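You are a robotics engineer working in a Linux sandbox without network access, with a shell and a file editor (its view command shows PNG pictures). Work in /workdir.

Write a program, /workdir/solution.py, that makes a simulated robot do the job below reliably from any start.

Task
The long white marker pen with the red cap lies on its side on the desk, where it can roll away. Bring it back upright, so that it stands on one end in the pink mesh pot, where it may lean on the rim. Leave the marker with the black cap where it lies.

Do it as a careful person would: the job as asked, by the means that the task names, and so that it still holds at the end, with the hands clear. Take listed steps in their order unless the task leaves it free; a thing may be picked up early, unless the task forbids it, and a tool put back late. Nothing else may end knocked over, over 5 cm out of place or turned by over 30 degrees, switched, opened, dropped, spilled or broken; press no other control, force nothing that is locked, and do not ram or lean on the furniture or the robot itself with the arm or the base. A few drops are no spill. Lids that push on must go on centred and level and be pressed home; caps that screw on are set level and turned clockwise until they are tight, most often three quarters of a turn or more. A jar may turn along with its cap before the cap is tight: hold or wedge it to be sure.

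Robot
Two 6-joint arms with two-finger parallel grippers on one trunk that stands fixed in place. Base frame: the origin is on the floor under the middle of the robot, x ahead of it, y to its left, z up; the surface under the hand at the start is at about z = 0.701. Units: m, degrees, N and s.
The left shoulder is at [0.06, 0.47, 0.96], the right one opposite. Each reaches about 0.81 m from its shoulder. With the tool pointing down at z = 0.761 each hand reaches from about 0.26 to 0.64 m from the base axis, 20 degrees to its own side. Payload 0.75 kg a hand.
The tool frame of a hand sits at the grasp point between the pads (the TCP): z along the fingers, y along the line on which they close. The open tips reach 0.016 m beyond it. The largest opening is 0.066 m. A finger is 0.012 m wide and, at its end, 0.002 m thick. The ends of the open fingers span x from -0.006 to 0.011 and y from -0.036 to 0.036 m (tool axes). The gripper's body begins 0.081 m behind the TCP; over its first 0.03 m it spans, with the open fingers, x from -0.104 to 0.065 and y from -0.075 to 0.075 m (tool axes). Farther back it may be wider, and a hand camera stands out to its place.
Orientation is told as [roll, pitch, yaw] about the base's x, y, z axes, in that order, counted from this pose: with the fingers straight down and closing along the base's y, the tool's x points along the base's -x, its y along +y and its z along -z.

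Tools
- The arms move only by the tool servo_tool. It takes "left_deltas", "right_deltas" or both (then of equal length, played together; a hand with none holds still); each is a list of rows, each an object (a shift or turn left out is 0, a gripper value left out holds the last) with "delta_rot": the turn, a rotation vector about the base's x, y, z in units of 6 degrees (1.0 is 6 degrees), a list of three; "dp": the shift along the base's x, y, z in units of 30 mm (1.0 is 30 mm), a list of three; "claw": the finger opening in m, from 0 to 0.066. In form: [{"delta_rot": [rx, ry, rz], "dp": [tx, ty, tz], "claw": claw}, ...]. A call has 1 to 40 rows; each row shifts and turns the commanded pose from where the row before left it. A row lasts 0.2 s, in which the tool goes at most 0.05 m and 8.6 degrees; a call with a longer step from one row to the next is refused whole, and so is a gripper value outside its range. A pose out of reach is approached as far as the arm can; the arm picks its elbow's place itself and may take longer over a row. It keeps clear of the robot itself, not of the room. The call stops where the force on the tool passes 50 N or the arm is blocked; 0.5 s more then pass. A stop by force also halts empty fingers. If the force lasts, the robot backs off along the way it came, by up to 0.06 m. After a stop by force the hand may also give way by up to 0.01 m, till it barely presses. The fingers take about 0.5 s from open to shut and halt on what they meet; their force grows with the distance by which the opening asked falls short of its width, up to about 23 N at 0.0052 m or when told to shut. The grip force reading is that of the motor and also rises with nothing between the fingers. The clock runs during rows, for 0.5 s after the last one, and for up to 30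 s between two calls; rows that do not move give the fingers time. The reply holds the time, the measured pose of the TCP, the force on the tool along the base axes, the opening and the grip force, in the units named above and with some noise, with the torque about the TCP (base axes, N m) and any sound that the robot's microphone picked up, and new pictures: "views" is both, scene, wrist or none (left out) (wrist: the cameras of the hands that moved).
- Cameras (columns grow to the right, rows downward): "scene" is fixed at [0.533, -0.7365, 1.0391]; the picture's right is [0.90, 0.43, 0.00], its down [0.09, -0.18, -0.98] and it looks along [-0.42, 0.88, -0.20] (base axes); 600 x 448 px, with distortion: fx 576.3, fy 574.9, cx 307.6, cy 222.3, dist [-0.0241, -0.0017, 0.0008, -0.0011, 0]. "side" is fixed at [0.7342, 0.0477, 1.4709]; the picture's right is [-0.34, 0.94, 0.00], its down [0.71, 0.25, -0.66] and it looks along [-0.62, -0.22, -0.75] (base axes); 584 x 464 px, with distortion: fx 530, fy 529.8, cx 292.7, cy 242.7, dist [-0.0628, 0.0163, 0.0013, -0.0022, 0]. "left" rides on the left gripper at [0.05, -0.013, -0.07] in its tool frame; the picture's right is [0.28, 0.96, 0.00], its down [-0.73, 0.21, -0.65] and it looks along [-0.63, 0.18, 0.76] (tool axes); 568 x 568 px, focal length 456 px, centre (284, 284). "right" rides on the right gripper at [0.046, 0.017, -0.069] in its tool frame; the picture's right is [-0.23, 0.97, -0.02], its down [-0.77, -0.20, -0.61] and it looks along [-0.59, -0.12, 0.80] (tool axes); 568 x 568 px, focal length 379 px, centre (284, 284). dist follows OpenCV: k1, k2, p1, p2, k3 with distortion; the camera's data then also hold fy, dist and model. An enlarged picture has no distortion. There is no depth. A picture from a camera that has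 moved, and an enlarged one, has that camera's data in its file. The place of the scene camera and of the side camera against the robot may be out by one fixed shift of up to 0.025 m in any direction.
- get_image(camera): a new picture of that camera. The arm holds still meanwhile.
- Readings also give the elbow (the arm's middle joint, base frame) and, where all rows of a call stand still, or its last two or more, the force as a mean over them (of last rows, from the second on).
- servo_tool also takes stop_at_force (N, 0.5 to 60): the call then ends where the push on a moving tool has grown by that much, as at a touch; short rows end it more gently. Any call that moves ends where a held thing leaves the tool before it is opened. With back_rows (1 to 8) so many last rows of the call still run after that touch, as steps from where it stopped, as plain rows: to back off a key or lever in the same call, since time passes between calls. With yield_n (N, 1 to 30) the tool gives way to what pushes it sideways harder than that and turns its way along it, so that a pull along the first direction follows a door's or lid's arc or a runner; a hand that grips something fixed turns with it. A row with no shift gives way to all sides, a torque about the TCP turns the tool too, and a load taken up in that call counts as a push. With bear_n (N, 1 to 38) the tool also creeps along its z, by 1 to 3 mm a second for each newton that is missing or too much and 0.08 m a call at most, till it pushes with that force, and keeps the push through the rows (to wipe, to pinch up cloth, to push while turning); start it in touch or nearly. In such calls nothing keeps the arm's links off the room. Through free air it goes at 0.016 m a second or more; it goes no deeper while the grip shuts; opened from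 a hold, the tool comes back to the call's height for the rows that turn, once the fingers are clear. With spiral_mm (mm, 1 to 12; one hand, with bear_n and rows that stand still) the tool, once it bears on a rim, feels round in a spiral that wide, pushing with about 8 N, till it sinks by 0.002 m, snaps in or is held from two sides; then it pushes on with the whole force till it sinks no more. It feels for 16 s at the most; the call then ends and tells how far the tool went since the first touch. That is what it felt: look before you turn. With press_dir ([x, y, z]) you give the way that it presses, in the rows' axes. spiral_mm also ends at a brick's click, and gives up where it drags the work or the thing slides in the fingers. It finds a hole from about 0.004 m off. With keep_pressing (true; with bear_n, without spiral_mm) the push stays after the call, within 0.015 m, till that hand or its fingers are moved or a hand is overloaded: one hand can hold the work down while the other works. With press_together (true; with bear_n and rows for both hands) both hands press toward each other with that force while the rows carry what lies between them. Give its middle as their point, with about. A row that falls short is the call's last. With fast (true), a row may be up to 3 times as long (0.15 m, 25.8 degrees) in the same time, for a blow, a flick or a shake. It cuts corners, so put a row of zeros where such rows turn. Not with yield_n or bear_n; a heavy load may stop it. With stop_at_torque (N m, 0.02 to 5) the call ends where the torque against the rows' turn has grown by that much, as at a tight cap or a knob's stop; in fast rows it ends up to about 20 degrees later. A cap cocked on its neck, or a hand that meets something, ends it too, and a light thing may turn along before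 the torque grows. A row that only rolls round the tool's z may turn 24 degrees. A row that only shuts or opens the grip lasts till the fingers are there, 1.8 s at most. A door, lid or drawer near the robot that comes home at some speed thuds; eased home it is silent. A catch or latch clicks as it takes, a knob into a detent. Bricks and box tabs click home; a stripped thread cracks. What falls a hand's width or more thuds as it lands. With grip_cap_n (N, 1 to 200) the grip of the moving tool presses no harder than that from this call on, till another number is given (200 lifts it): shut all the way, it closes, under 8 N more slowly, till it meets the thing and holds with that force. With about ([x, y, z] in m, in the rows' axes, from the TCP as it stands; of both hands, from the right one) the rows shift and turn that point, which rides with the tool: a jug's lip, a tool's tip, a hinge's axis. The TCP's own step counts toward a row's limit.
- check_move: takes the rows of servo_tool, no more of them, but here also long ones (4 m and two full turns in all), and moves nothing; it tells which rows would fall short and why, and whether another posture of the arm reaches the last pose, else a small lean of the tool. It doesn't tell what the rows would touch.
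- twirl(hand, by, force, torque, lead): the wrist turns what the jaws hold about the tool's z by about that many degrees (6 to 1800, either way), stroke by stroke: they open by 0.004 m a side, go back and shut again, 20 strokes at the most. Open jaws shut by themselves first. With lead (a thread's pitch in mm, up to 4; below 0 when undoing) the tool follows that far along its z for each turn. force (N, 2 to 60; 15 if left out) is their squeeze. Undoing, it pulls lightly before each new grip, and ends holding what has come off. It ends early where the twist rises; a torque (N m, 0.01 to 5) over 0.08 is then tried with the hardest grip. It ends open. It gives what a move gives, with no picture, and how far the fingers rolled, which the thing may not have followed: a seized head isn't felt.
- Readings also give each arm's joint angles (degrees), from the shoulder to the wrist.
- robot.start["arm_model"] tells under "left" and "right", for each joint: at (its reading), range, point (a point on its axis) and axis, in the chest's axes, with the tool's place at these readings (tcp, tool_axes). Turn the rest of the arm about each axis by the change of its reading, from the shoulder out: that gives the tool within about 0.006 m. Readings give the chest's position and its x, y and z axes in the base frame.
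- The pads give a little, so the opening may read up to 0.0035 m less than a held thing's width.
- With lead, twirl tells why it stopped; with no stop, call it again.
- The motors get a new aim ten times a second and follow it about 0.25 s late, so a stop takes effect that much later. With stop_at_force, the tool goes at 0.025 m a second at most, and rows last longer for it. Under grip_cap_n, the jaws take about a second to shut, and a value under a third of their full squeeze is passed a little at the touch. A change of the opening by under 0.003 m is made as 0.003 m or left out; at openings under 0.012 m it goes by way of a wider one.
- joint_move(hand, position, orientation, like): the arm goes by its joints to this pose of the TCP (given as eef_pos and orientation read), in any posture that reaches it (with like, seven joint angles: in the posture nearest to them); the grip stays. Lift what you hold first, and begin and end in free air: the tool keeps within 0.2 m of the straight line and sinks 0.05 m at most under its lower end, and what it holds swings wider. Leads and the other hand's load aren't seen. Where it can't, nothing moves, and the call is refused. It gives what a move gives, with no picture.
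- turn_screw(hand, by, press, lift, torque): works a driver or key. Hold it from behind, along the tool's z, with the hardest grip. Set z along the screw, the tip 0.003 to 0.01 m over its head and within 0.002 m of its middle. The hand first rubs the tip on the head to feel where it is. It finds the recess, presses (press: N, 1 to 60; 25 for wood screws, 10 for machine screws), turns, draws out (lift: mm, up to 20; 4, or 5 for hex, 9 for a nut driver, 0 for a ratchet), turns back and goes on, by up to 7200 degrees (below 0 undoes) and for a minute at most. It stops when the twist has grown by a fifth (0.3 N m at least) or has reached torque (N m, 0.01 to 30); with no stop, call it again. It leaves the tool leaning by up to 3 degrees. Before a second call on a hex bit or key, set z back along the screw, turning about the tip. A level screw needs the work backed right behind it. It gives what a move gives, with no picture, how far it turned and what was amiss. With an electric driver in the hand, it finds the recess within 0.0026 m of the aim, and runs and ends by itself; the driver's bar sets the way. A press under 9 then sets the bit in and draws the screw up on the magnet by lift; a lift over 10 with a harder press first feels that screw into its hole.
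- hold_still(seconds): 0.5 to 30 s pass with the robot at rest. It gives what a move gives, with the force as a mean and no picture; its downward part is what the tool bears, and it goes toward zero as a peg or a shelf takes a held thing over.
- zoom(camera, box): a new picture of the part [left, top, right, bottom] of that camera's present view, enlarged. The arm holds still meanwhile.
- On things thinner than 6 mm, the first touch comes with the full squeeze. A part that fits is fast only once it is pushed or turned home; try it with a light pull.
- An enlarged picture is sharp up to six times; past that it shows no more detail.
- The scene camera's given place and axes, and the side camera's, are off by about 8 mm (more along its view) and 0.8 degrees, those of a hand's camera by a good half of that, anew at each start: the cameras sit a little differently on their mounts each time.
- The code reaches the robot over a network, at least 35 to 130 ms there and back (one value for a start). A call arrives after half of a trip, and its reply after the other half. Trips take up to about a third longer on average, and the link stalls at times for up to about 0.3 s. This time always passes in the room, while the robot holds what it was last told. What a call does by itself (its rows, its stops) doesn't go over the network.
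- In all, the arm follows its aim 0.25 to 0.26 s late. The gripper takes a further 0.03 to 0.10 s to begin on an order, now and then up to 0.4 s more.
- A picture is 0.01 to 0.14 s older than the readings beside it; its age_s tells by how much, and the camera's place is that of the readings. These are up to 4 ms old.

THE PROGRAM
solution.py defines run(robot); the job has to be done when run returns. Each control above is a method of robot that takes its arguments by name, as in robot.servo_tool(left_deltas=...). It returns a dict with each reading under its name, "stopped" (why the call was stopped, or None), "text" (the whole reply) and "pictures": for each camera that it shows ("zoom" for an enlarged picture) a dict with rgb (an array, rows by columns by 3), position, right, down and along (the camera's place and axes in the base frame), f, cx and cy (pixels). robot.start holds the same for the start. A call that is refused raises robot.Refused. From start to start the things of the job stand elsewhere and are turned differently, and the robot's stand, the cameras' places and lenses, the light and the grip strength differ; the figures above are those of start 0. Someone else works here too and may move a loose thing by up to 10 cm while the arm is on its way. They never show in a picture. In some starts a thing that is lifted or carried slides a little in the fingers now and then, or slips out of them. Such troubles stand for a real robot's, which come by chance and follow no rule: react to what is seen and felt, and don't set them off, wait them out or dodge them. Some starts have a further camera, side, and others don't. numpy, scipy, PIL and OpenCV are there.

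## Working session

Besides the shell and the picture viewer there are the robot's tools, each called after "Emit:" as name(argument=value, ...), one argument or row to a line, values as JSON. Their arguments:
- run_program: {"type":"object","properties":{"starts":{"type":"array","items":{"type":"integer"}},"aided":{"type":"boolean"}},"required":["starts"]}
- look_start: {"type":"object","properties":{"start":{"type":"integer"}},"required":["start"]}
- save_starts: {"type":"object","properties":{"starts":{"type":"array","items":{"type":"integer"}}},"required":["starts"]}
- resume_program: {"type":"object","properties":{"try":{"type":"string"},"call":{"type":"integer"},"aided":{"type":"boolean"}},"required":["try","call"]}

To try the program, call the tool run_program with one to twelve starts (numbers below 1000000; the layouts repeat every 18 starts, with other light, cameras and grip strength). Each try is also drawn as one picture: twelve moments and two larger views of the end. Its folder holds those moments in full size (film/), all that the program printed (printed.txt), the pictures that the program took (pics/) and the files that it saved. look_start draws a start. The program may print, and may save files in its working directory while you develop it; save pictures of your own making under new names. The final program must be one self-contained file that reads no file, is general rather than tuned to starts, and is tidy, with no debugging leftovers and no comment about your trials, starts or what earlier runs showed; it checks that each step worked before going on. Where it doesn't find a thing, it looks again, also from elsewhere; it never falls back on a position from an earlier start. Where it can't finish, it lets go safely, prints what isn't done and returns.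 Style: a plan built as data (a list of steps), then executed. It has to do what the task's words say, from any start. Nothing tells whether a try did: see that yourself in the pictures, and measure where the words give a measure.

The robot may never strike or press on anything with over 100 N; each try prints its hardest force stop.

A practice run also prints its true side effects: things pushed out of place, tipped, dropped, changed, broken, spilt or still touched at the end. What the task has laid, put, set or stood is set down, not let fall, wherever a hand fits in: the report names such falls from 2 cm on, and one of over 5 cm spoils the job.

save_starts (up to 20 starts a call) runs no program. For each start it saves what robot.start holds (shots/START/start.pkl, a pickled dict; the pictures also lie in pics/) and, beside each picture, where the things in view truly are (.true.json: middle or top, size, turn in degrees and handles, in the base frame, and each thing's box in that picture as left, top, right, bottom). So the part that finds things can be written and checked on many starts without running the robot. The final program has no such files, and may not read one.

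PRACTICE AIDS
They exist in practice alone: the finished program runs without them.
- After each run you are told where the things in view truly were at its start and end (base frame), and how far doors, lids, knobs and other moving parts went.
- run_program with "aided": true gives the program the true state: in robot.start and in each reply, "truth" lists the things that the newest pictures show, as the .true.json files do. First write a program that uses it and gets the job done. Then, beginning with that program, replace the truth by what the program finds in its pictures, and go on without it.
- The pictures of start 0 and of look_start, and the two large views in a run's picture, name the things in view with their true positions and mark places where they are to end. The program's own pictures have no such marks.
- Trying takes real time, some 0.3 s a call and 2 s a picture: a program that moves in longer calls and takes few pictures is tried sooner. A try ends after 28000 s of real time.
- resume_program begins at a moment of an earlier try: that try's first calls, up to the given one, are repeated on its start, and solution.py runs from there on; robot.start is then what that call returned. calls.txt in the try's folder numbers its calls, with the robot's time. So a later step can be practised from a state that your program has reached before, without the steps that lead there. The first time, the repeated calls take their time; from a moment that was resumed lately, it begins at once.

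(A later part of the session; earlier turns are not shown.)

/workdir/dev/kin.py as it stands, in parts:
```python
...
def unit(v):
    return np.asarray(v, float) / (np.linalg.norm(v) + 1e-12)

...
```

Emit:
run_program(
  starts=[0],
  aided=true,
)

```text
start 0: the program ran to its end; ended at 69 s after 76 calls; force stops 0; side effects: none; picture: runs/005_start0/film.png
truly, at the start (base frame, m): marker pen middle [0.36, 0.074, 0.709], turned -124.0 degrees; pen pot middle [0.286, -0.215, 0.745], turned 150.0 degrees; plotter unload button middle [0.511, -0.321, 0.774], slid to -0.0 (shut 0.0, open 0.002); plotter power button middle [0.529, -0.303, 0.774], slid to -0.0 (shut 0.0, open 0.002); plotter start button middle [0.505, -0.297, 0.756], slid to -0.0 (shut 0.0, open 0.002); blue plotter pen middle [0.473, -0.41, 0.746], turned -141.0 degrees; red plotter pen middle [0.495, -0.392, 0.746], turned -141.0 degrees; cream mount board blank middle [0.365, -0.35, 0.701], turned -115.0 degrees; plotter pen stand middle [0.484, -0.401, 0.719], turned -141.0 degrees; marker pen middle [0.5, -0.074, 0.709], turned -129.0 degrees; blue mount board blank middle [0.274, -0.456, 0.701], turned -142.0 degrees; star gift tag middle [0.155, -0.419, 0.701], turned -130.0 degrees; pink board offcut middle [0.266, -0.585, 0.701], turned -94.0 degrees
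truly, at the end (base frame, m): marker pen middle [0.36, 0.074, 0.709], turned -124.0 degrees; pen pot middle [0.286, -0.215, 0.745], turned 150.0 degrees; marker pen middle [0.5, -0.074, 0.709], turned -129.0 degrees; blue plotter pen middle [0.473, -0.41, 0.746], turned -141.0 degrees; red plotter pen middle [0.495, -0.392, 0.746], turned -141.0 degrees; plotter unload button middle [0.511, -0.321, 0.774], slid to -0.0 (shut 0.0, open 0.002); plotter front door middle [0.73, -0.079, 0.801], turned to -0.0 degrees (shut 0.0, open 106.0); blue mount board blank middle [0.274, -0.456, 0.701], turned -142.0 degrees; plotter start button middle [0.505, -0.297, 0.756], slid to -0.0 (shut 0.0, open 0.002); plotter power button middle [0.529, -0.303, 0.774], slid to -0.0 (shut 0.0, open 0.002); cream mount board blank middle [0.365, -0.35, 0.701], turned -115.0 degrees; plotter pen stand middle [0.484, -0.401, 0.719], turned -141.0 degrees; pink board offcut middle [0.266, -0.585, 0.701], turned -94.0 degrees; craft plotter middle [0.76, -0.149, 0.784], turned -134.0 degrees; star gift tag middle [0.155, -0.419, 0.701], turned -130.0 degrees; heart gift tag middle [0.126, -0.491, 0.701], turned -100.0 degrees
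truly, parts that move: plotter unload button slides from 0 (shut) to 2 (open) mm: -0 at the start, -0 to -0 on the way, -0 at the end; plotter power button slides from 0 (shut) to 2 (open) mm: -0 at the start, -0 to -0 on the way, -0 at the end; plotter start button slides from 0 (shut) to 2 (open) mm: -0 at the start, -0 to -0 on the way, -0 at the end; embossing press front tray turns from -90 (shut) to 0 (open) degrees: 0 at the start, 0 to 0 on the way, 0 at the end; plotter front door turns from 0 (shut) to 106 (open) degrees: -0 at the start, -0 to -0 on the way, -0 at the end
3 err [-11.2   5.8 -17.3] rot [ 1.1 -4.9 -0.3] F [-4.1, 2.9, -5.5] h 22.7 0.066 None
x 0.004 t 56.1 err [-11.1   5.9 -15.5] rot [ 1.  -5.  -0.3] F [-3.2, 4.2, -5.2] h 24.5 0.066 None
x 0.006 t 56.9 err [-10.8   6.2 -14.5] rot [ 0.9 -5.1 -0.3] F [-5.1, 5.4, -5.5] h 25.5 0.066 None
x 0.008 t 57.8 err [-10.1   4.  -10.7] rot [ 0.5 -5.3 -0.3] F [-7.1, 7.3, -2.8] h 29.3 0.066 None
x 0.010 t 58.6 err [-9.7  3.3 -7.8] rot [ 0.3 -5.5 -0.3] F [-8.5, 8.9, -2.2] h 32.2 0.066 None
x 0.008 t 59.4 err [-7.2  2.7 -7.4] rot [ 0.3 -5.5 -0.2] F [-0.9, 1.7, -1.6] h 32.6 0.066 None
x 0.006 t 60.2 err [-6.8  4.8 -9.9] rot [ 0.6 -5.3 -0.2] F [12.2, -15.4, -3.8] h 30.1 0.066 None
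x 0.004 t 61.0 err [ -6.7   4.7 -11.3] rot [ 0.6 -5.2 -0.2] F [13.1, -16.0, -4.9] h 28.7 0.066 None
x 0.002 t 61.9 err [ -7.8   6.6 -15.2] rot [ 0.9 -5.  -0.2] F [13.8, -17.7, -7.0] h 24.8 0.066 None
x 0.000 t 62.7 err [ -8.4   7.5 -17.5] rot [ 1.1 -4.8 -0.2] F [16.0, -19.6, -7.9] h 22.5 0.066 None
g t 63.5 err [ -8.6   5.7 -20.3] rot [ 1.1 -4.9 -0.2] F [6.5, -8.8, -8.7] h 39.7 0.066 None
touch t 64.7 err [-7.8  5.5 40.3] rot [ 1.  -5.1 -0.2] F [0.0, -0.3, -0.5] h 40.3 0.066 stopped in row 3 (left hand): the force on the tool changed by as much as was asked; the commanded pose now lies on the row's line, as far along as the tool got
t: 64.7
left_eef_pos: [0.4122, 0.0395, 0.7413]
left_orientation: [1.0, -5.1, -0.2]
left_ft_force: [0.0, -0.3, -0.5]
left_wrist_torque: [-0.34, -0.15, -0.02]
left_width: 0.066
left_gripper_force: 0.0
left_joint angles: [52.3, 55.9, 0.0, 61.6, -5.2, 60.2, 54.6]
left_elbow: [0.232, 0.2471, 1.079]
right_eef_pos: [0.352, -0.4486, 1.0476]
right_orientation: [0.3, 0.9, 0.0]
right_ft_force: [3.9, -1.2, 3.4]
right_wrist_torque: [0.03, 0.41, 0.03]
right_width: 0.066
right_gripper_force: 0.0
right_joint angles: [4.0, -11.8, 0.0, 105.4, 0.4, 87.4, 3.9]
right_elbow: [0.0569, -0.47, 1.2661]
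left joints allow a turn about the tool's z of: [230.0, -120.0]
chest position: [-0.0001, -0.0001, 0.9598]
chest axes: [[1.0, 0.0, 0.0], [0.0, 1.0, 0.0], [0.0, 0.0, 1.0]]
stopped in row 3 (left hand): the force on the tool changed by as much as was asked; the commanded pose now lies on the row's line, as far along as the tool got
hold t 66.3 err [-7.9  5.6 40.3] rot [ 1.  -5.  -0.2] F [-0.7, 2.0, -0.7] h 40.3 0.066 None
h t 67.3 err [-10.6  10.   22. ] rot [ 2.7 -4.  -0.1] F [-0.4, 0.6, -7.7] h 82.0 0.066 None
shut t 68.5 err [-11.2   9.5  23.4] rot [ 2.5 -3.9 -0. ] F [7.4, -9.7, -7.8] h 83.4 0.0 None
```

```bash
cd /workdir; ls -R runs/005_start0 | head -60; grep -v -E "^(left_|right_|chest)" runs/005_start0/printed.txt | cut -c1-420 | head -90
```

```text
runs/005_start0:
calls.txt
film
film.png
log.pkl
pics
printed.txt
solution.py

runs/005_start0/film:
00_0s.png
01_7s.png
02_13s.png
03_24s.png
04_29s.png
05_34s.png
06_40s.png
07_45s.png
08_51s.png
09_63s.png
10_69s.png
11_69s.png

runs/005_start0/pics:
000_left.json
000_left.png
000_right.json
000_right.png
000_scene.json
000_scene.png
000_side.json
000_side.png
001_right.json
001_right.png
002_zoom.json
002_zoom.png
003_zoom.json
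003_zoom.png
006_left.json
006_left.png
011_left.json
011_left.png
012_zoom.json
012_zoom.png
013_left.json
013_left.png
015_left.json
015_left.png
016_left.json
016_left.png
017_left.json
017_left.png
045_left.json
045_left.png
087_left.json
087_left.png
/workdir/runs/005_start0 True ['Refused', 'start']
<class 'list'> [{'name': 'marker pen', 'centre': [0.36, 0.074, 0.709], 'size': [0.122, 0.018, 0.016], 'yaw': -124.0, 'tilt': 0, 'foot_top_z': [0.701, 0.717]}, {'name': 'pen pot', 'centre': [0.286, -0.215, 0.745], 'size': [0.072, 0.072, 0.089], 'yaw': 150.0, 'tilt': 0, 'foot_top_z': [0.701, 0.789]}, {'name': 'plotter unload button', 'centre': [0.511, -0.321, 0.774], 'handles': [[0.51, -0.32, 0.776]], 'moves': 'sl
right over pot t 1.8 err [ 0.9 -2.7  2.7] rot [-0.1 -1.  -0.4] F [-11.5, -9.0, -3.8] h 296.7 0.066 None
t: 1.8
right joints allow a turn about the tool's z of: [130.0, -210.0]
dict_keys(['stopped', 'text', 't', 'left_eef_pos', 'left_orientation', 'left_ft_force', 'left_wrist_torque', 'left_width', 'left_gripper_force', 'left_joint angles', 'left_elbow', 'right_eef_pos', 'right_orientation', 'right_ft_force', 'right_wrist_torque', 'right_width', 'right_gripper_force', 'right_joint angles', 'right_elbow', "right joints allow a turn about the tool's z of", 'chest position', 'chest axes', 'tru
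2.84 times; it has an f, cx and cy of its own {'position': array([ 0.3, -0.2,  1.1]), 'right': array([ 0.2,  1. , -0.1]), 'down': array([ 1. , -0.2,  0.1]), 'along': array([ 0. , -0.1, -1. ]), 'f': 1076.2, 'cx': 284.0, 'cy': 284.0, 'age_s': 0.09} (568, 568, 3)
right away t 4.5 err [ 1.6  3.1 -2.4] rot [ 0.3  1.1 -0. ] F [12.5, 0.9, 5.7] h 346.6 0.066 None
{'stopped': None, 'text': "left hand would fall short: row 10, 11 (row 10: the arm would meet the robot's body; short by 0.012 m and 0.0 degrees; no clear posture reaches the last pose from here)", 'left hand would fall short': "row 10, 11 (row 10: the arm would meet the robot's body; short by 0.012 m and 0.0 degrees; no clear posture reaches the last pose from here)", 'truth': [{'name': 'marker pen', 'centre': [0.36
a t 6.5 err [-3.  -3.7  3.1] rot [-0.2 -6.2  0.7] F [-11.8, 10.9, -2.9] h 311.1 0.066 None
hold t 8.2 err [-3.  -3.9  4.9] rot [-0.3 -6.3  0.7] F [-11.3, 11.9, -3.9] h 312.9 0.066 None
zero t 9.0 err [-3.  -3.9  4.9] rot [-0.3 -6.3  0.7] F [-12.3, 11.2, -3.7] h 312.9 0.066 None
zero t 9.8 err [-3.  -3.9  4.9] rot [-0.3 -6.3  0.7] F [-12.6, 11.3, -3.5] h 312.9 0.066 None
b t 11.2 err [-4.2 -2.4 -8.1] rot [ 1.  -4.8  0.7] F [19.2, -19.7, 0.4] h 199.9 0.066 None
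c t 12.8 err [-3.3 -3.   9.2] rot [-0.6 -6.3  0.8] F [2.5, -2.4, 4.2] h 117.2 0.066 None
d t 14.0 err [-5.2 -3.2  5.1] rot [-0.5 -6.1  0.6] F [-23.9, 18.5, 2.6] h 113.1 0.066 None
e t 15.2 err [-8.5 -0.2 -9.6] rot [ 0.9 -4.6  0.6] F [16.0, -14.1, -6.4] h 98.4 0.066 None
f t 17.1 err [-7.5  2.3  3.5] rot [-0.4 -5.4 -0.1] F [-12.0, 15.7, 4.3] h 63.5 0.066 None
down 0.040 t 17.9 err [-6.5  1.5  5.3] rot [-0.5 -5.9 -0. ] F [-9.8, 12.3, 5.6] h 45.3 0.066 None
down 0.038 t 18.7 err [-6.7  1.5  4.4] rot [-0.5 -5.9 -0. ] F [-10.2, 13.4, 6.9] h 42.4 0.066 None
down 0.036 t 19.6 err [-6.6  1.3  5.1] rot [-0.5 -5.9 -0. ] F [-9.7, 11.7, 5.4] h 41.1 0.066 None
down 0.034 t 20.4 err [-6.8  1.7  5.1] rot [-0.5 -5.9 -0.1] F [-9.0, 12.7, 5.5] h 39.1 0.066 None
down 0.032 t 21.2 err [-6.7  1.7  5.3] rot [-0.5 -5.9 -0.1] F [-10.4, 13.0, 5.8] h 37.3 0.066 None
down 0.030 t 22.0 err [-6.8  1.8  4.4] rot [-0.5 -5.9 -0.1] F [-11.0, 15.3, 5.6] h 34.4 0.066 None
down 0.028 t 22.9 err [-6.9  2.   4.3] rot [-0.4 -5.8 -0.1] F [-12.4, 16.0, 5.9] h 32.3 0.066 None
down 0.026 t 23.7 err [-6.   1.1  5.3] rot [-0.7 -6.  -0.1] F [-3.9, 7.5, 5.8] h 31.3 0.066 None
down 0.024 t 24.5 err [-6.7  1.6  4.8] rot [-0.5 -5.9 -0.1] F [-9.3, 12.8, 5.6] h 28.8 0.066 None
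down 0.022 t 25.3 err [-6.8  2.   4.8] rot [-0.4 -5.8 -0.1] F [-11.4, 15.3, 6.2] h 26.8 0.066 None
down 0.020 t 26.1 err [-6.7  1.6  5.8] rot [-0.6 -6.  -0.1] F [-7.7, 10.3, 5.1] h 25.8 0.066 None
down 0.018 t 27.0 err [-7.1  2.4  5.1] rot [-0.4 -5.8 -0.1] F [-11.9, 14.7, 6.4] h 23.1 0.066 None
down 0.016 t 27.8 err [-6.9  1.9  4.5] rot [-0.4 -5.8 -0.1] F [-12.5, 16.0, 6.0] h 20.5 0.066 None
down 0.014 t 28.6 err [-6.7  1.8  4.5] rot [-0.4 -5.8 -0.1] F [-11.2, 15.4, 6.7] h 18.5 0.066 None
down 0.012 t 29.4 err [-6.7  2.1  4.4] rot [-0.4 -5.8 -0.1] F [-12.4, 15.1, 7.1] h 16.4 0.066 None
down 0.010 t 30.3 err [-6.4  1.6  5.8] rot [-0.4 -5.9 -0. ] F [-12.7, 18.1, 8.1] h 15.8 0.066 None
down 0.008 t 31.1 err [-6.1  1.5  7.7] rot [-0.5 -5.9  0.2] F [-16.1, 21.9, 11.2] h 15.7 0.066 None
down 0.006 t 31.9 err [-6.1  1.5  9.7] rot [-0.5 -5.9  0.2] F [-10.1, 13.0, 11.0] h 15.7 0.066 None
down 0.004 t 32.9 err [-5.9  1.5 11.6] rot [-0.4 -5.9  0.3] F [-18.9, 24.2, 16.4] h 15.6 0.066 None
down 0.002 t 33.7 err [-5.9  1.5 13.6] rot [-0.4 -5.9  0.3] F [-12.0, 14.5, 16.7] h 15.6 0.066 None
down -0.000 t 34.5 err [-5.7  1.5 15.6] rot [-0.4 -5.9  0.4] F [-12.2, 16.4, 19.3] h 15.6 0.066 None
down -0.002 t 35.3 err [-5.7  1.5 17.6] rot [-0.4 -5.9  0.4] F [-15.4, 18.7, 22.7] h 15.6 0.066 None
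down -0.004 t 36.1 err [-5.6  1.5 19.5] rot [-0.4 -6.   0.4] F [-17.8, 22.7, 24.7] h 15.5 0.066 None
up -0.002 t 37.1 err [-5.6  1.5 17.5] rot [-0.4 -6.   0.5] F [-18.8, 23.9, 23.4] h 15.5 0.066 None
up -0.000 t 37.9 err [-5.6  1.4 15.5] rot [-0.4 -6.   0.5] F [-18.6, 22.4, 21.8] h 15.5 0.066 None
up 0.002 t 38.8 err [-5.6  1.4 13.5] rot [-0.4 -6.   0.5] F [-15.7, 19.1, 20.0] h 15.5 0.066 None
up 0.004 t 39.6 err [-5.7  1.5 11.5] rot [-0.4 -6.   0.5] F [-13.2, 16.5, 18.9] h 15.5 0.066 None
up 0.006 t 40.4 err [-5.7  1.5  9.5] rot [-0.4 -6.   0.5] F [-9.9, 12.6, 16.4] h 15.5 0.066 None
up 0.008 t 41.2 err [-5.7  1.5  7.5] rot [-0.4 -6.   0.5] F [-7.2, 9.3, 12.7] h 15.5 0.066 None
up 0.010 t 42.1 err [-5.7  1.5  5.6] rot [-0.4 -6.   0.5] F [-6.0, 6.4, 11.4] h 15.6 0.066 None
up 0.012 t 42.9 err [-5.8  1.5  3.6] rot [-0.4 -5.9  0.4] F [-3.2, 2.1, 9.2] h 15.6 0.066 None
up 0.014 t 43.7 err [-5.8  1.5  1.6] rot [-0.3 -5.9  0.4] F [-0.4, 0.2, 5.9] h 15.6 0.066 None
up 0.016 t 44.5 err [-5.9  1.5 -0.4] rot [-0.3 -5.9  0.3] F [1.5, -2.6, 3.6] h 15.6 0.066 None
up 0.018 t 45.4 err [-6.   1.5 -2.4] rot [-0.3 -5.9  0.2] F [4.4, -5.9, 1.4] h 15.6 0.066 None
up 0.020 t 46.2 err [-6.1  1.6 -4.4] rot [-0.3 -5.9  0.1] F [6.9, -9.9, -1.2] h 15.6 0.0658 None
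up 0.022 t 47.0 err [-6.2  1.6 -6.4] rot [-0.2 -5.9 -0. ] F [10.3, -13.1, -3.8] h 15.6 0.0655 None
up 0.024 t 47.8 err [-6.3  1.6 -8.6] rot [-0.2 -5.8 -0.1] F [12.6, -16.7, -6.7] h 15.4 0.0655 None
up 0.026 t 48.7 err [ -7.4   3.3 -10.6] rot [ 0.3 -5.5 -0.1] F [6.7, -10.0, -6.2] h 15.4 0.066 None
up 0.028 t 49.5 err [ -7.8   3.8 -12.6] rot [ 0.4 -5.4 -0.1] F [8.4, -11.7, -7.3] h 15.4 0.066 None
up 0.030 t 50.3 err [ -8.5   4.7 -14.8] rot [ 0.7 -5.3 -0.1] F [6.8, -10.6, -8.1] h 15.2 0.066 None
up 0.032 t 51.1 err [ -8.7   5.1 -16.8] rot [ 0.7 -5.2 -0.1] F [13.7, -17.2, -10.1] h 15.2 0.066 None
up 0.034 t 52.0 err [ -8.9   5.1 -17.7] rot [ 0.8 -5.1 -0.1] F [13.8, -17.3, -10.6] h 16.3 0.066 None
up 0.036 t 52.8 err [ -9.4   6.  -18.2] rot [ 0.9 -5.1 -0.1] F [10.0, -13.4, -9.2] h 17.8 0.066 None
up 0.038 t 53.6 err [ -9.8   6.4 -19. ] rot [ 1.1 -4.9 -0.1] F [7.6, -9.9, -9.3] h 19.0 0.066 None
up 0.040 t 54.5 err [ -9.4   5.9 -18.5] rot [ 1.  -5.  -0.1] F [12.3, -15.7, -11.1] h 21.5 0.066 None
x 0.002 t 55.3 err [-11.2   5.8 -17.3] rot [ 1.1 -4.9 -0.3] F [-4.1, 2.9, -5.5] h 22.7 0.066 None
x 0.004 t 56.1 err [-11.1   5.9 -15.5] rot [ 1.  -5.  -0.3] F [-3.2, 4.2, -5.2] h 24.5 0.066 None
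x 0.006 t 56.9 err [-10.8   6.2 -14.5] rot [ 0.9 -5.1 -0.3] F [-5.1, 5.4, -5.5] h 25.5 0.066 None
x 0.008 t 57.8 err [-10.1   4.  -10.7] rot [ 0.5 -5.3 -0.3] F [-7.1, 7.3, -2.8] h 29.3 0.066 None
x 0.010 t 58.6 err [-9.7  3.3 -7.8] rot [ 0.3 -5.5 -0.3] F [-8.5, 8.9, -2.2] h 32.2 0.066 None
x 0.008 t 59.4 err [-7.2  2.7 -7.4] rot [ 0.3 -5.5 -0.2] F [-0.9, 1.7, -1.6] h 32.6 0.066 None
x 0.006 t 60.2 err [-6.8  4.8 -9.9] rot [ 0.6 -5.3 -0.2] F [12.2, -15.4, -3.8] h 30.1 0.066 None
x 0.004 t 61.0 err [ -6.7   4.7 -11.3] rot [ 0.6 -5.2 -0.2] F [13.1, -16.0, -4.9] h 28.7 0.066 None
x 0.002 t 61.9 err [ -7.8   6.6 -15.2] rot [ 0.9 -5.  -0.2] F [13.8, -17.7, -7.0] h 24.8 0.066 None
x 0.000 t 62.7 err [ -8.4   7.5 -17.5] rot [ 1.1 -4.8 -0.2] F [16.0, -19.6, -7.9] h 22.5 0.066 None
g t 63.5 err [ -8.6   5.7 -20.3] rot [ 1.1 -4.9 -0.2] F [6.5, -8.8, -8.7] h 39.7 0.066 None
touch t 64.7 err [-7.8  5.5 40.3] rot [ 1.  -5.1 -0.2] F [0.0, -0.3, -0.5] h 40.3 0.066 stopped in row 3 (left hand): the force on the tool changed by as much as was asked; the commanded pose now lies on the row's line, as far along as the tool got
t: 64.7
left joints allow a turn about the tool's z of: [230.0, -120.0]
stopped in row 3 (left hand): the force on the tool changed by as much as was asked; the commanded pose now lies on the row's line, as far along as the tool got
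hold t 66.3 err [-7.9  5.6 40.3] rot [ 1.  -5.  -0.2] F [-0.7, 2.0, -0.7] h 40.3 0.066 None
h t 67.3 err [-10.6  10.   22. ] rot [ 2.7 -4.  -0.1] F [-0.4, 0.6, -7.7] h 82.0 0.066 None
shut t 68.5 err [-11.2   9.5  23.4] rot [ 2.5 -3.9 -0. ] F [7.4, -9.7, -7.8] h 83.4 0.0 None
```

View /workdir/runs/005_start0/film.png

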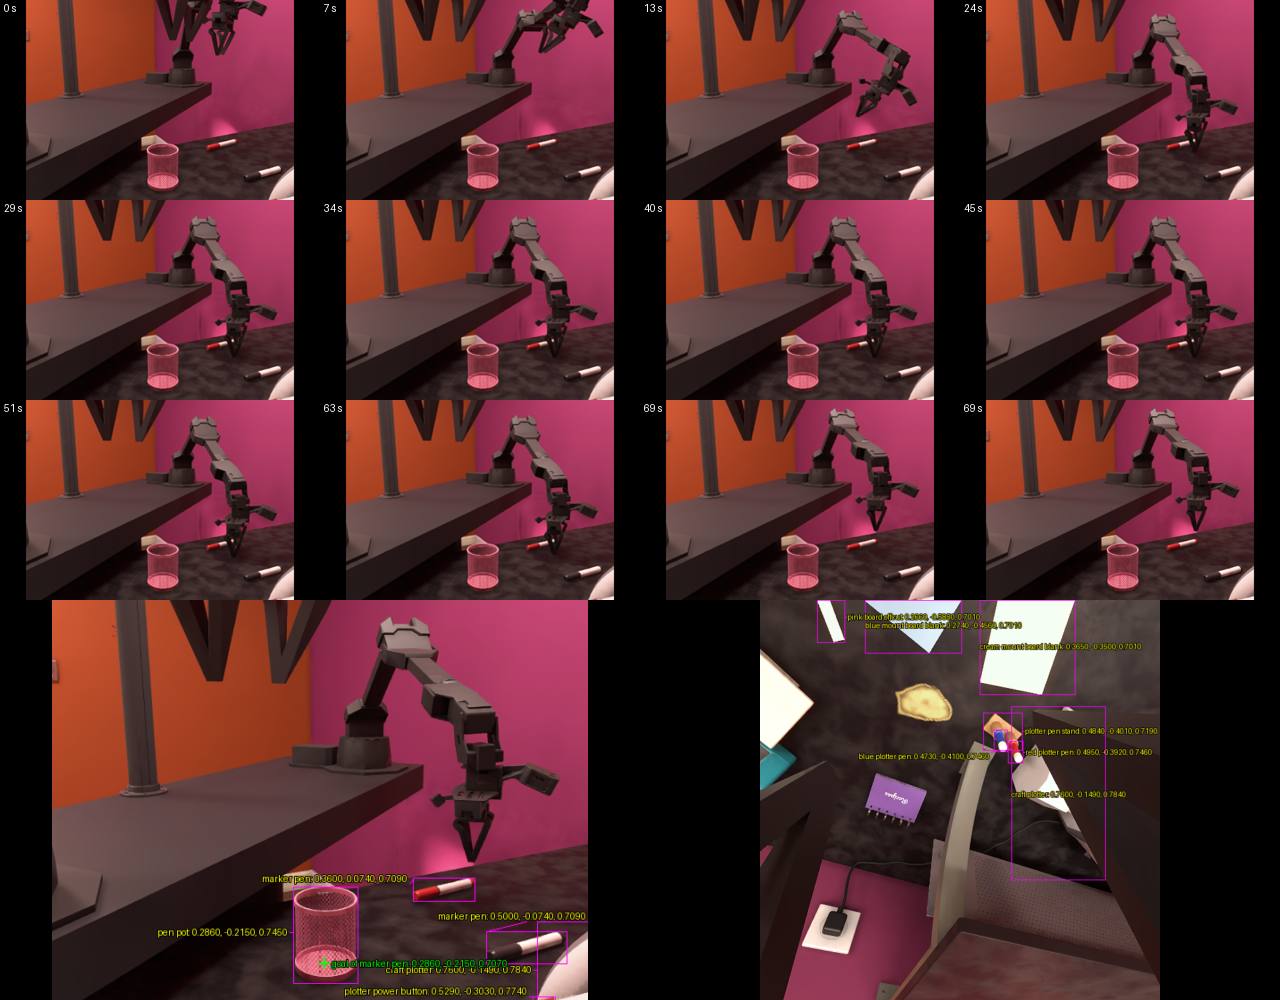

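```bash
cd /workdir && cat > dev/tile.py <<'E'
import sys,cv2,numpy as np
out=sys.argv[1]; n=int(sys.argv[2]); sz=int(sys.argv[3]); ims=[]
for f in sys.argv[4:]:
    im=cv2.imread(f); h,w=im.shape[:2]; k=sz/max(h,w); im=cv2.resize(im,(int(w*k),int(h*k)),interpolation=cv2.INTER_AREA)
    c=np.zeros((sz,sz,3),np.uint8); c[:im.shape[0],:im.shape[1]]=im; cv2.putText(c,f.split('/')[-1][:-4],(4,16),0,0.55,(0,255,0),1); ims.append(c)
while len(ims)%n: ims.append(ims[0]*0)
cv2.imwrite(out,np.vstack([np.hstack(ims[i:i+n]) for i in range(0,len(ims),n)]))
E
P=runs/005_start0/pics; python3 dev/tile.py dev/m1.png 3 500 $P/002_zoom.png $P/003_zoom.png $P/012_zoom.png $P/013_left.png $P/045_left.png $P/087_left.png
python3 - <<'E'
import pickle
L=pickle.load(open('/workdir/runs/005_start0/log.pkl','rb'))
print(L[6][2]['text'])
E
```

```text
t: 6.5
left_eef_pos: [0.357, 0.0703, 1.0121]
left_orientation: [-0.3, 28.8, 0.5]
left_ft_force: [-11.8, 10.9, -2.9]
left_wrist_torque: [-0.15, -0.26, 0.13]
left_width: 0.066
left_gripper_force: 0.1
left_joint angles: [45.3, 52.0, 0.0, 20.7, 25.4, 125.3, 57.4]
left_elbow: [0.2519, 0.2759, 1.098]
left hand out of reach, approached as far as the arm can: row 6 (row 6: joint 5 at its end (1 is at the shoulder); short by 0.005 m and 6.0 degrees)
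right_eef_pos: [0.3517, -0.4485, 1.0477]
right_orientation: [0.3, 1.1, 0.0]
right_ft_force: [11.9, 1.3, 3.9]
right_wrist_torque: [0.08, 0.31, -0.06]
right_width: 0.066
right_gripper_force: 0.0
right_joint angles: [4.0, -11.8, 0.0, 105.4, 0.4, 87.5, 3.9]
right_elbow: [0.0569, -0.47, 1.2661]
left joints allow a turn about the tool's z of: [230.0, -110.0]
chest position: [-0.0001, -0.0001, 0.9598]
chest axes: [[1.0, 0.0, 0.0], [0.0, 1.0, 0.0], [0.0, 0.0, 1.0]]
```

View /workdir/dev/m1.png

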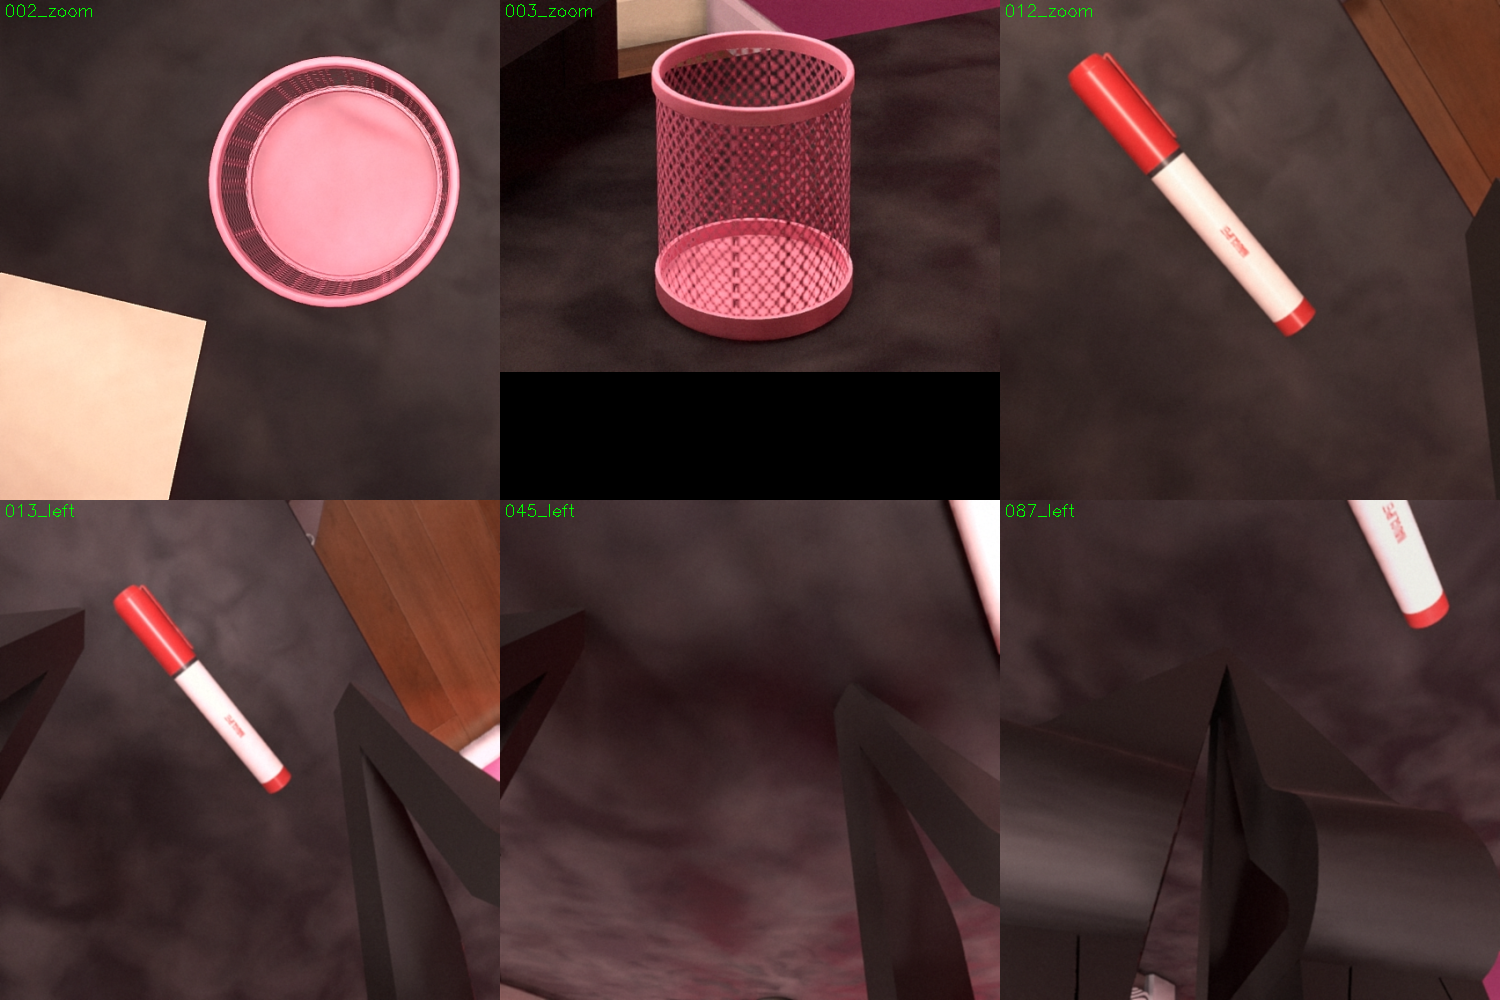

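```bash
cd /workdir && cat > dev/vis.py <<'E'
import cv2
from dataclasses import dataclass
from scipy.ndimage import maximum_filter

# Shapes, in marker lengths. The marker's axis runs from its plug (0) to its cap (1).
PLUG_END, BARREL_END, CAP_START = 0.063, 0.615, 0.63
PLUG_RADIUS, BARREL_RADIUS, CAP_RADIUS = 0.054, 0.059, 0.066
POT_RADIUS, POT_HEIGHT, POT_WALL, POT_RIM, POT_FOOT = 0.295, 0.727, 0.025, 0.045, 0.06
REDNESS, WHITENESS, PINKNESS, LIGHT = range(4)


def ramp(value, low, high):
    return np.clip((value - low) / (high - low), 0.0, 1.0)


def units(v):
    return v / (np.linalg.norm(v, axis=-1, keepdims=True) + 1e-12)


class View:
    """One picture, with its camera's geometry and colours balanced on the desk."""

    def __init__(self, name, picture, desk):
        self.name = name
        self.place = np.array(picture['position'], float)
        self.axes = np.column_stack([picture['right'], picture['down'], picture['along']])
        self.focal = np.array([picture['f'], picture.get('fy', picture['f'])])
        self.centre = np.array([picture['cx'], picture['cy']]) - 0.5
        self.bulge = float(picture.get('dist', [0.0])[0])
        rgb = np.asarray(picture['rgb'], np.float32)
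        self.size = np.array(rgb.shape[1::-1])
        pixels = self.grid(8)
        colours = rgb[pixels[:, 1], pixels[:, 0]]
        dull = (np.ptp(colours, axis=1) < 0.45 * colours.max(axis=1)) & (colours.min(axis=1) < 150)
        on_desk = dull & in_work_area(self.on_plane(pixels, desk))
        tint = np.median(colours[on_desk] if on_desk.sum() > 100 else colours, axis=0) + 5
        self.level = float(tint.mean())
        self.rgb = np.minimum(rgb * (self.level / tint), 255 * (self.level / tint).max()).astype(np.float32)
        self.blurs = {}

    def grid(self, step):
        return np.mgrid[0:self.size[0]:step, 0:self.size[1]:step].reshape(2, -1).T

    def pixels(self, points):
        """Where points given in the camera's axes lie in the picture."""
        flat = points[..., :2] / np.maximum(points[..., 2:], 1e-3)
        spread = np.minimum(flat[..., :1] ** 2 + flat[..., 1:] ** 2, 1.0)
        return flat * (1 + self.bulge * spread) * self.focal + self.centre

    def rays(self, pixels):
        flat = (pixels - self.centre) / self.focal
        flat = flat / (1 + self.bulge * (flat ** 2).sum(-1, keepdims=True))
        return units(np.concatenate([flat, np.ones_like(flat[..., :1])], -1))

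    def on_plane(self, pixels, height):
        rays = self.rays(pixels) @ self.axes.T
        return self.place + rays * (height - self.place[2]) / np.minimum(rays[..., 2:], -1e-3)

    def blurred(self, sigma):
        octave = max(round(2 * np.log2(sigma)), -1)
        if octave not in self.blurs:
            self.blurs[octave] = cv2.GaussianBlur(self.rgb, (0, 0), 2 ** (octave / 2))
        return self.blurs[octave]

    def colours(self, points, sigma):
        pixels = self.pixels(points).astype(np.float32)
        return cv2.remap(self.blurred(sigma), pixels, None, cv2.INTER_LINEAR, borderMode=cv2.BORDER_REPLICATE)

    def inside(self, points):
        pixels = self.pixels(points)
        return ((pixels > 1) & (pixels < self.size - 2)).all(-1)

    def step(self, difference):
        """How much of an edge a difference in colour is, from -1 to 1."""
        return difference / (np.abs(difference) + 10 + 0.3 * self.level)

    def red(self, c):
        return ramp(redness(c) / (c[..., 0] + 25), 0.2, 0.42)

    def white(self, c):
        return ramp(whiteness(c), 1.2 * self.level, min(2.0 * self.level, 220)) * ramp(whiteness(c) / (c[..., 0] + 1), 0.5, 0.72)

    def pink(self, c):
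        return ramp(pinkness(c) / (c[..., 0] + 25), 0.04, 0.14) * ramp((c[..., 2] - c[..., 1]) / (np.abs(pinkness(c)) + 10), -0.5, -0.2)


def redness(c):
    return c[..., 0] - np.maximum(c[..., 1], c[..., 2])


def whiteness(c):
    return np.minimum(c[..., 1], c[..., 2])


def pinkness(c):
    return c[..., 0] - c[..., 1]


def in_work_area(points):
    return (np.abs(points[..., 0] - 0.45) < 0.35) & (np.abs(points[..., 1]) < 0.6)


def facing_frames(feet, axes):
    """For each pose, rows: sideways, toward the camera, along the axis."""
    side = units(np.cross(-feet, axes))
    return np.stack([side, np.cross(axes, side), axes], 1).astype(np.float32)


def marker_match(view, feet, axes, gap, sigma):
    """How well a marker at each pose (camera axes, marker lengths) explains the picture."""
    frames = facing_frames(feet, axes)

    def points(side, toward, along):
        local = np.stack(np.broadcast_arrays(side, toward, along), -1).astype(np.float32)
        return feet[:, None] + local @ frames

    def edge(quality, inner, outer):
        contrast = quality(view.colours(inner, sigma)) - quality(view.colours(outer, sigma))
        return np.where(view.inside(outer), np.maximum(view.step(contrast), -0.1), 0.25).mean(1)

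    def flanks(quality, radius, along):
        sides, along = np.repeat([1, -1], len(along)), np.tile(along, 2)
        return edge(quality, points(sides * (radius - gap), 0, along), points(sides * (radius + gap), 0, along))

    def across(quality, radius, along, way, toward=1):
        side, front = radius * np.array([-0.5, 0, 0.5]), toward * radius * np.array([0.87, 1, 0.87])
        return edge(quality, points(side, front, along - way * gap), points(side, front, along + way * gap))

    def share(likeness, radius, along):
        spots = points(radius * np.resize([0.4, -0.4], len(along)), 0.9 * radius, along)
        return np.where(view.inside(spots), likeness(view.colours(spots, sigma)), 0.3).mean(1)

    eye = -(feet * axes).sum(1, keepdims=True)
    barrel, cap = np.linspace(0.1, 0.58, 7), np.linspace(0.66, 0.94, 5)
    edges = (3 * flanks(whiteness, BARREL_RADIUS, barrel) + 2 * flanks(redness, CAP_RADIUS, cap)
             + across(whiteness, BARREL_RADIUS, BARREL_END, 1) + across(redness, CAP_RADIUS, CAP_START, -1)
             + across(whiteness, BARREL_RADIUS, PLUG_END, -1)
             + across(redness, PLUG_RADIUS, 0.0, -1, np.sign(eye))
             + across(redness, 0.7 * CAP_RADIUS, 1.0, 1, np.sign(1 - eye))) / 10
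    reds = 0.75 * share(view.red, CAP_RADIUS, cap) + 0.25 * share(view.red, PLUG_RADIUS, np.full(2, 0.03))
    return edges * share(view.white, BARREL_RADIUS, barrel) * np.sqrt(reds)


def pot_match(view, feet, axes, gap, sigma):
    """How well a pot at each pose (camera axes, marker lengths) explains the picture."""
    frames = facing_frames(feet, axes)
    angles = np.linspace(0, 2 * np.pi, 20, endpoint=False) + np.pi / 20
    radial = np.column_stack([np.sin(angles), np.cos(angles), 0 * angles]).astype(np.float32) @ frames
    foot, axis = feet[:, None], axes[:, None]
    sight = units(foot + 0.5 * POT_HEIGHT * axis)
    outward = units(radial - (radial * sight).sum(-1, keepdims=True) * sight)
    near = -(radial * foot).sum(-1, keepdims=True) > POT_RADIUS

    def edge(inner, outer):
        a, b = view.colours(inner, sigma), view.colours(outer, sigma)
        contrast = np.maximum(pinkness(a) - pinkness(b), 0.6 * (a[..., 0] - b[..., 0]))
        seen = view.inside(outer)
        return np.where(seen, np.maximum(view.step(contrast), -0.1), 0.15).mean(1), np.where(seen, view.pink(a), 0.3).mean(1)

    outer = foot + POT_RADIUS * radial + (POT_HEIGHT - POT_RIM * near) * axis
    inner = foot + (POT_RADIUS - POT_WALL) * radial + (POT_HEIGHT - POT_RIM * ~near) * axis
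    base = foot + (POT_RADIUS - 0.005) * radial + POT_FOOT * ~near * axis
    sides = np.repeat([1, -1], 4)[:, None] * frames[:, :1]
    wall = foot + (POT_RADIUS - 0.01) * sides + np.tile(np.linspace(0.15, 0.6, 4), 2)[:, None] * axis
    within = min(gap, 0.5 * POT_WALL) * outward
    parts = np.array([edge(outer - within, outer + gap * outward), edge(inner + within, inner - gap * outward),
                      edge(base - gap * outward, base + gap * outward), edge(wall - gap * sides, wall + gap * sides)])
    edges, pink = np.tensordot([0.33, 0.22, 0.3, 0.15], parts, 1)
    return edges * ramp(pink, 0.1, 0.6)


def marker_seeds(view, distance):
    """Pixels where red meets white, each with its place along the marker."""
    sigma = max(0.04 * view.focal[0] / distance, 1.0)
    rgb = view.blurred(0.7)
    meeting = cv2.GaussianBlur(view.red(rgb), (0, 0), sigma) * cv2.GaussianBlur(view.white(rgb), (0, 0), sigma)
    rows, columns = np.nonzero((meeting == maximum_filter(meeting, int(3 * sigma))) & (meeting > 0.01))
    order = np.argsort(-meeting[rows, columns])
    return np.column_stack([columns, rows])[order], (BARREL_END, PLUG_END)


def pot_seeds(view, distance):
    """Pixels in pink surroundings, as places of the pot's middle."""
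    radius = POT_RADIUS * view.focal[0] / distance
    pink = cv2.blur(view.pink(view.blurred(1.5)), (int(1.5 * radius),) * 2)
    pixels = view.grid(max(int(0.18 * radius), 2))
    pixels = pixels[pink[pixels[:, 1], pixels[:, 0]] > 0.25]
    return pixels, (0.5 * POT_HEIGHT,)


@dataclass
class Shape:
    name: str
    length: float
    match: object
    seeds: object
    most_seeds: int
    gap: float
    enough: float


MARKER = Shape('marker', 1.0, marker_match, marker_seeds, 16, 0.035, 0.25)
POT = Shape('pot', POT_HEIGHT, pot_match, pot_seeds, 4000, 0.05, 0.2)


@dataclass
class Guess:
    """Where a thing may be: its middle within reach of a place and its axis at an angle to a pole."""
    middle: np.ndarray
    reach: np.ndarray
    pole: np.ndarray
    angle: float
    play: float

    def directions(self):
        tilts = self.angle + np.arange(0, 2 * self.play, 0.16)
        first = unit(np.cross(self.pole, [0.6, 0.64, 0.48]))
        found = []
        for tilt in tilts:
            for spin in np.linspace(0, 2 * np.pi, int(50 * np.sin(tilt)) + 1, endpoint=False):
                found.append(np.cos(tilt) * self.pole + np.sin(tilt) * (np.cos(spin) * first + np.sin(spin) * np.cross(self.pole, first)))
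        return np.array(found)


@dataclass
class Sighting:
    view: View
    shape: Shape
    ends: np.ndarray
    score: float


def sightings(view, shape, guess, length, doubt):
    """The best fits of a shape to one picture, best first."""
    expected = (guess.middle - view.place) @ view.axes
    pixels, anchors = shape.seeds(view, np.linalg.norm(expected) / length)
    rays = view.rays(pixels.astype(float))
    slack = guess.reach + 0.5 * length + 0.1 * np.linalg.norm(expected)
    tight = guess.reach + np.array([0.06, 0.06, 0.01])
    scaled = rays @ view.axes.T / tight
    ranges = np.maximum(scaled @ ((guess.middle - view.place) / tight) / (scaled ** 2).sum(1), 0.06)
    spots = rays * ranges[:, None]
    spots = spots[np.linalg.norm((spots - expected) @ view.axes.T / slack, axis=1) < 1][:shape.most_seeds] / length
    if not len(spots):
        return []
    directions, pole = guess.directions() @ view.axes, guess.pole @ view.axes
    factors = np.exp(0.11 * np.arange(-round(doubt / 0.11), round(doubt / 0.11) + 1))
    spots = (spots[:, None] * factors[:, None]).reshape(-1, 1, 3)
    middles = np.concatenate([spots + (0.5 * shape.length - anchor) * directions for anchor in anchors]).reshape(-1, 3)
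    axes = np.tile(directions, (len(middles) // len(directions), 1))

    def rate(middles, axes, gap, distance):
        off = (np.arccos(np.clip(axes @ pole, -1, 1)) - guess.angle) / guess.play
        feet = (middles - 0.5 * shape.length * axes).astype(np.float32)
        return shape.match(view, feet, axes.astype(np.float32), gap, 0.5 * gap * view.focal[0] / distance) - 0.01 * off ** 2

    distance = np.median(np.linalg.norm(middles, axis=1))
    scores = np.concatenate([rate(middles[i:i + 2000], axes[i:i + 2000], shape.gap, distance) for i in range(0, len(axes), 2000)])
    found, bearings = [], units(middles)
    floor = max(0.55 * scores.max(), 0.3 * shape.enough)
    while len(found) < 4 and scores.max() > floor:
        best = scores.argmax()
        middle, axis, score = refine(rate, middles[best], axes[best], shape.gap, view.focal[0])
        found.append(Sighting(view, shape, middle + np.outer([-0.5, 0.5], axis) * shape.length, score))
        scores[np.linalg.norm(bearings - bearings[best], axis=1) * np.linalg.norm(middle) < 0.12] = 0
    return sorted(found, key=lambda s: -s.score)


def refine(rate, middle, axis, gap, focal):
    """Climbs to the best pose near the given one by sampling, looking ever closer at the edges."""
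    random = np.random.default_rng(0)
    distance, sight = np.linalg.norm(middle), unit(middle)
    poses = random.normal(size=(200, 6)) * np.repeat([0.03, 0.08], 3) + np.concatenate([middle, axis])
    poses[:, :3] += np.outer(random.normal(size=200), 0.07 * middle)
    for gap in np.geomspace(gap, min(max(1.3 * distance / focal, 0.01), gap), 8).tolist() + [min(max(1.3 * distance / focal, 0.01), gap)] * 5:
        poses[:, 3:] = units(poses[:, 3:])
        scores = rate(poses[:, :3], poses[:, 3:], gap, distance)
        elite = poses[np.argsort(-scores)[:30]]
        mean = elite.mean(0)
        poses = mean + 1.2 * random.normal(size=(200, 30)) @ (elite - mean) / np.sqrt(30)
    return mean[:3], unit(mean[3:]), float(scores.max())
E
cat > dev/draw.py <<'E'
import numpy as np, cv2
def draw(S,im,s,k=1,off=(0,0),col=None):
    v=s.view; a=S.unit(s.ends[1]-s.ends[0]); u=S.unit(np.cross(a,s.ends[0])); w=np.cross(a,u)
    t=np.linspace(0,2*np.pi,40)[:,None]
    rings=[(0,S.PLUG_RADIUS),(S.CAP_START,S.CAP_RADIUS),(1,0.7*S.CAP_RADIUS)] if s.shape.name=='marker' else [(0,S.POT_RADIUS),(S.POT_HEIGHT,S.POT_RADIUS)]
    col=col or ((0,255,0) if s.shape.name=='marker' else (255,255,0))
    P=lambda X:np.clip(((v.pixels(X)+0.5-off)*k-0.5)*16,-1e6,1e6).astype(np.int32)
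    for z,r in rings:
        cv2.polylines(im,[P(s.ends[0]+a*z+r*(u*np.cos(t)+w*np.sin(t)))],True,col,1,cv2.LINE_AA,4)
    if s.shape.name=='marker':
        for sg in(1,-1): cv2.polylines(im,[P(np.array([s.ends[0]+a*z+sg*r*u for z,r in [(0.06,S.BARREL_RADIUS),(0.6,S.BARREL_RADIUS)]]))],False,col,1,cv2.LINE_AA,4)
def crop(S,rgb,ss,c,half,txt,n=180):
    k=n/(2*half); off=np.array(c)-half
    M=np.array([[k,0,(0.5-off[0])*k-0.5],[0,k,(0.5-off[1])*k-0.5]]); im=cv2.warpAffine(np.ascontiguousarray(rgb[:,:,::-1]),M,(n,n),flags=cv2.INTER_CUBIC)
    for s in ss: draw(S,im,s,k,off)
    cv2.putText(im,txt,(2,12),0,0.42,(0,255,255),1); return im
def sheet(ims,n,out):
    ims=list(ims)
    while len(ims)%n: ims.append(ims[0]*0)
    cv2.imwrite(out,np.vstack([np.hstack(ims[i:i+n]) for i in range(0,len(ims),n)]))
E
cat > dev/t2.py <<'E'
import pickle,json,sys,time,numpy as np; sys.path.insert(0,'dev')
import lib as S
from draw import *
res=[]
for s in range(int(sys.argv[1]),int(sys.argv[2])):
    d=pickle.load(open(f'shots/{s}/start.pkl','rb'))
    for c,p in d['pictures'].items():
        th=json.load(open(f'shots/{s}/pics/000_{c}.true.json'))['things']
        v=S.View(c,p,0.75)
        for sh,t,g in((S.MARKER,th[0],S.Guess(np.array([0.43,0,0.76]),np.array([0.35,0.55,0.06]),S.UP,np.pi/2,0.06)),(S.POT,th[1],S.Guess(np.array([0.43,0,0.80]),np.array([0.35,0.55,0.06]),S.UP,0,0.06))):
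            t0=time.time(); f=S.sightings(v,sh,g,0.135,0.35); dt=time.time()-t0
            b=t.get('box'); vis=0
            if b: vis=max(0,min(b[2],v.size[0])-max(b[0],0))*max(0,min(b[3],v.size[1])-max(b[1],0))/((b[2]-b[0])*(b[3]-b[1])+1e-9)
            good=[];
            for x in f:
                px=v.pixels(x.ends.mean(0)); good.append(bool(b) and np.hypot(px[0]-(b[0]+b[2])/2,px[1]-(b[1]+b[3])/2)<0.2*max(b[2]-b[0],b[3]-b[1]))
            rr=np.linalg.norm(f[0].ends.mean(0))*th[0]['size'][0]/np.linalg.norm(np.array(t['centre'])-v.place) if f else 0
            im=None
            if f or vis>0.5:
                cc=v.pixels(f[0].ends.mean(0)) if f else np.array([b[0]+b[2],b[1]+b[3]])/2
                half=0.65*v.focal[0]/f[0].ends.mean(0)[2] if f else 60
                im=crop(S,p['rgb'],f[:1],cc,half,f"{s} {c} {f[0].score if f else 0:.2f} r{rr:.2f}")
            res.append(dict(s=s,c=c,sh=sh.name,vis=vis,sc=[x.score for x in f],good=good,rr=rr,dt=dt,im=im))
pickle.dump(res,open(sys.argv[3],'wb'))
E
cat > dev/t2r.py <<'E'
import pickle,sys,numpy as np; sys.path.insert(0,'dev')
from draw import *
res=sum([pickle.load(open(f,'rb')) for f in sys.argv[1:]],[])
bad=[]
for sh in('marker','pot'):
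    for cs in(('scene',),('side',),('left','right')):
        R=[r for r in res if r['sh']==sh and r['c'] in cs]
        V=[r for r in R if r['vis']>0.9]; G=[r for r in V if r['good'] and r['good'][0]]
        fs=[x for r in R for x,g in zip(r['sc'],r['good']) if not g]
        print(sh,cs,len(V),len(G),'true',np.percentile([r['sc'][0] for r in G],[0,5,25,50,100]).round(2),'false',np.sort(fs)[::-1][:6].round(2),'range',np.percentile([r['rr'] for r in G],[0,10,50,90,100]).round(3),'t',np.round([np.mean([r['dt'] for r in R]),max(r['dt'] for r in R)],2))
        bad+=[r for r in V if not(r['good'] and r['good'][0])][:3]+sorted(G,key=lambda r:r['sc'][0])[:3]+sorted([r for r in R if r['good'] and not r['good'][0] and r['vis']<=0.9],key=lambda r:-r['sc'][0])[:2]+sorted(G,key=lambda r:-abs(r['rr']-1))[:2]
sheet([r['im'] for r in bad],8,'dev/m1.png')
E
cat dev/kin.py dev/vis.py > dev/lib.py; export OMP_NUM_THREADS=1 OPENBLAS_NUM_THREADS=1; (python3 dev/t2.py 0 40 /tmp/a.pkl & python3 dev/t2.py 40 80 /tmp/b.pkl; wait); python3 dev/t2r.py /tmp/a.pkl /tmp/b.pkl
```

```text
marker ('scene',) 80 80 true [0.43 0.53 0.6  0.66 0.77] false [0.44 0.43 0.43 0.43 0.42 0.41] range [0.934 0.949 0.982 1.045 1.338] t [0.12 0.23]
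marker ('side',) 80 80 true [0.53 0.6  0.67 0.7  0.77] false [0.46 0.43 0.42 0.41 0.41 0.41] range [0.935 0.954 0.972 0.988 1.007] t [0.11 0.19]
marker ('left', 'right') 111 78 true [0.36 0.45 0.62 0.72 0.79] false [0.51 0.5  0.5  0.45 0.45 0.44] range [0.942 0.96  0.986 1.064 1.237] t [0.14 0.25]
pot ('scene',) 68 67 true [0.34 0.41 0.45 0.49 0.58] false [0.32 0.3  0.3  0.29 0.29 0.29] range [0.947 0.963 0.986 1.008 1.06 ] t [0.31 0.46]
pot ('side',) 79 79 true [0.42 0.47 0.5  0.52 0.59] false [0.35 0.35 0.34 0.34 0.34 0.33] range [0.937 0.955 0.978 1.004 1.025] t [0.3  0.47]
pot ('left', 'right') 107 80 true [0.21 0.27 0.48 0.52 0.58] false [0.42 0.42 0.42 0.42 0.42 0.41] range [0.929 0.944 0.975 1.033 1.72 ] t [0.26 0.38]
```

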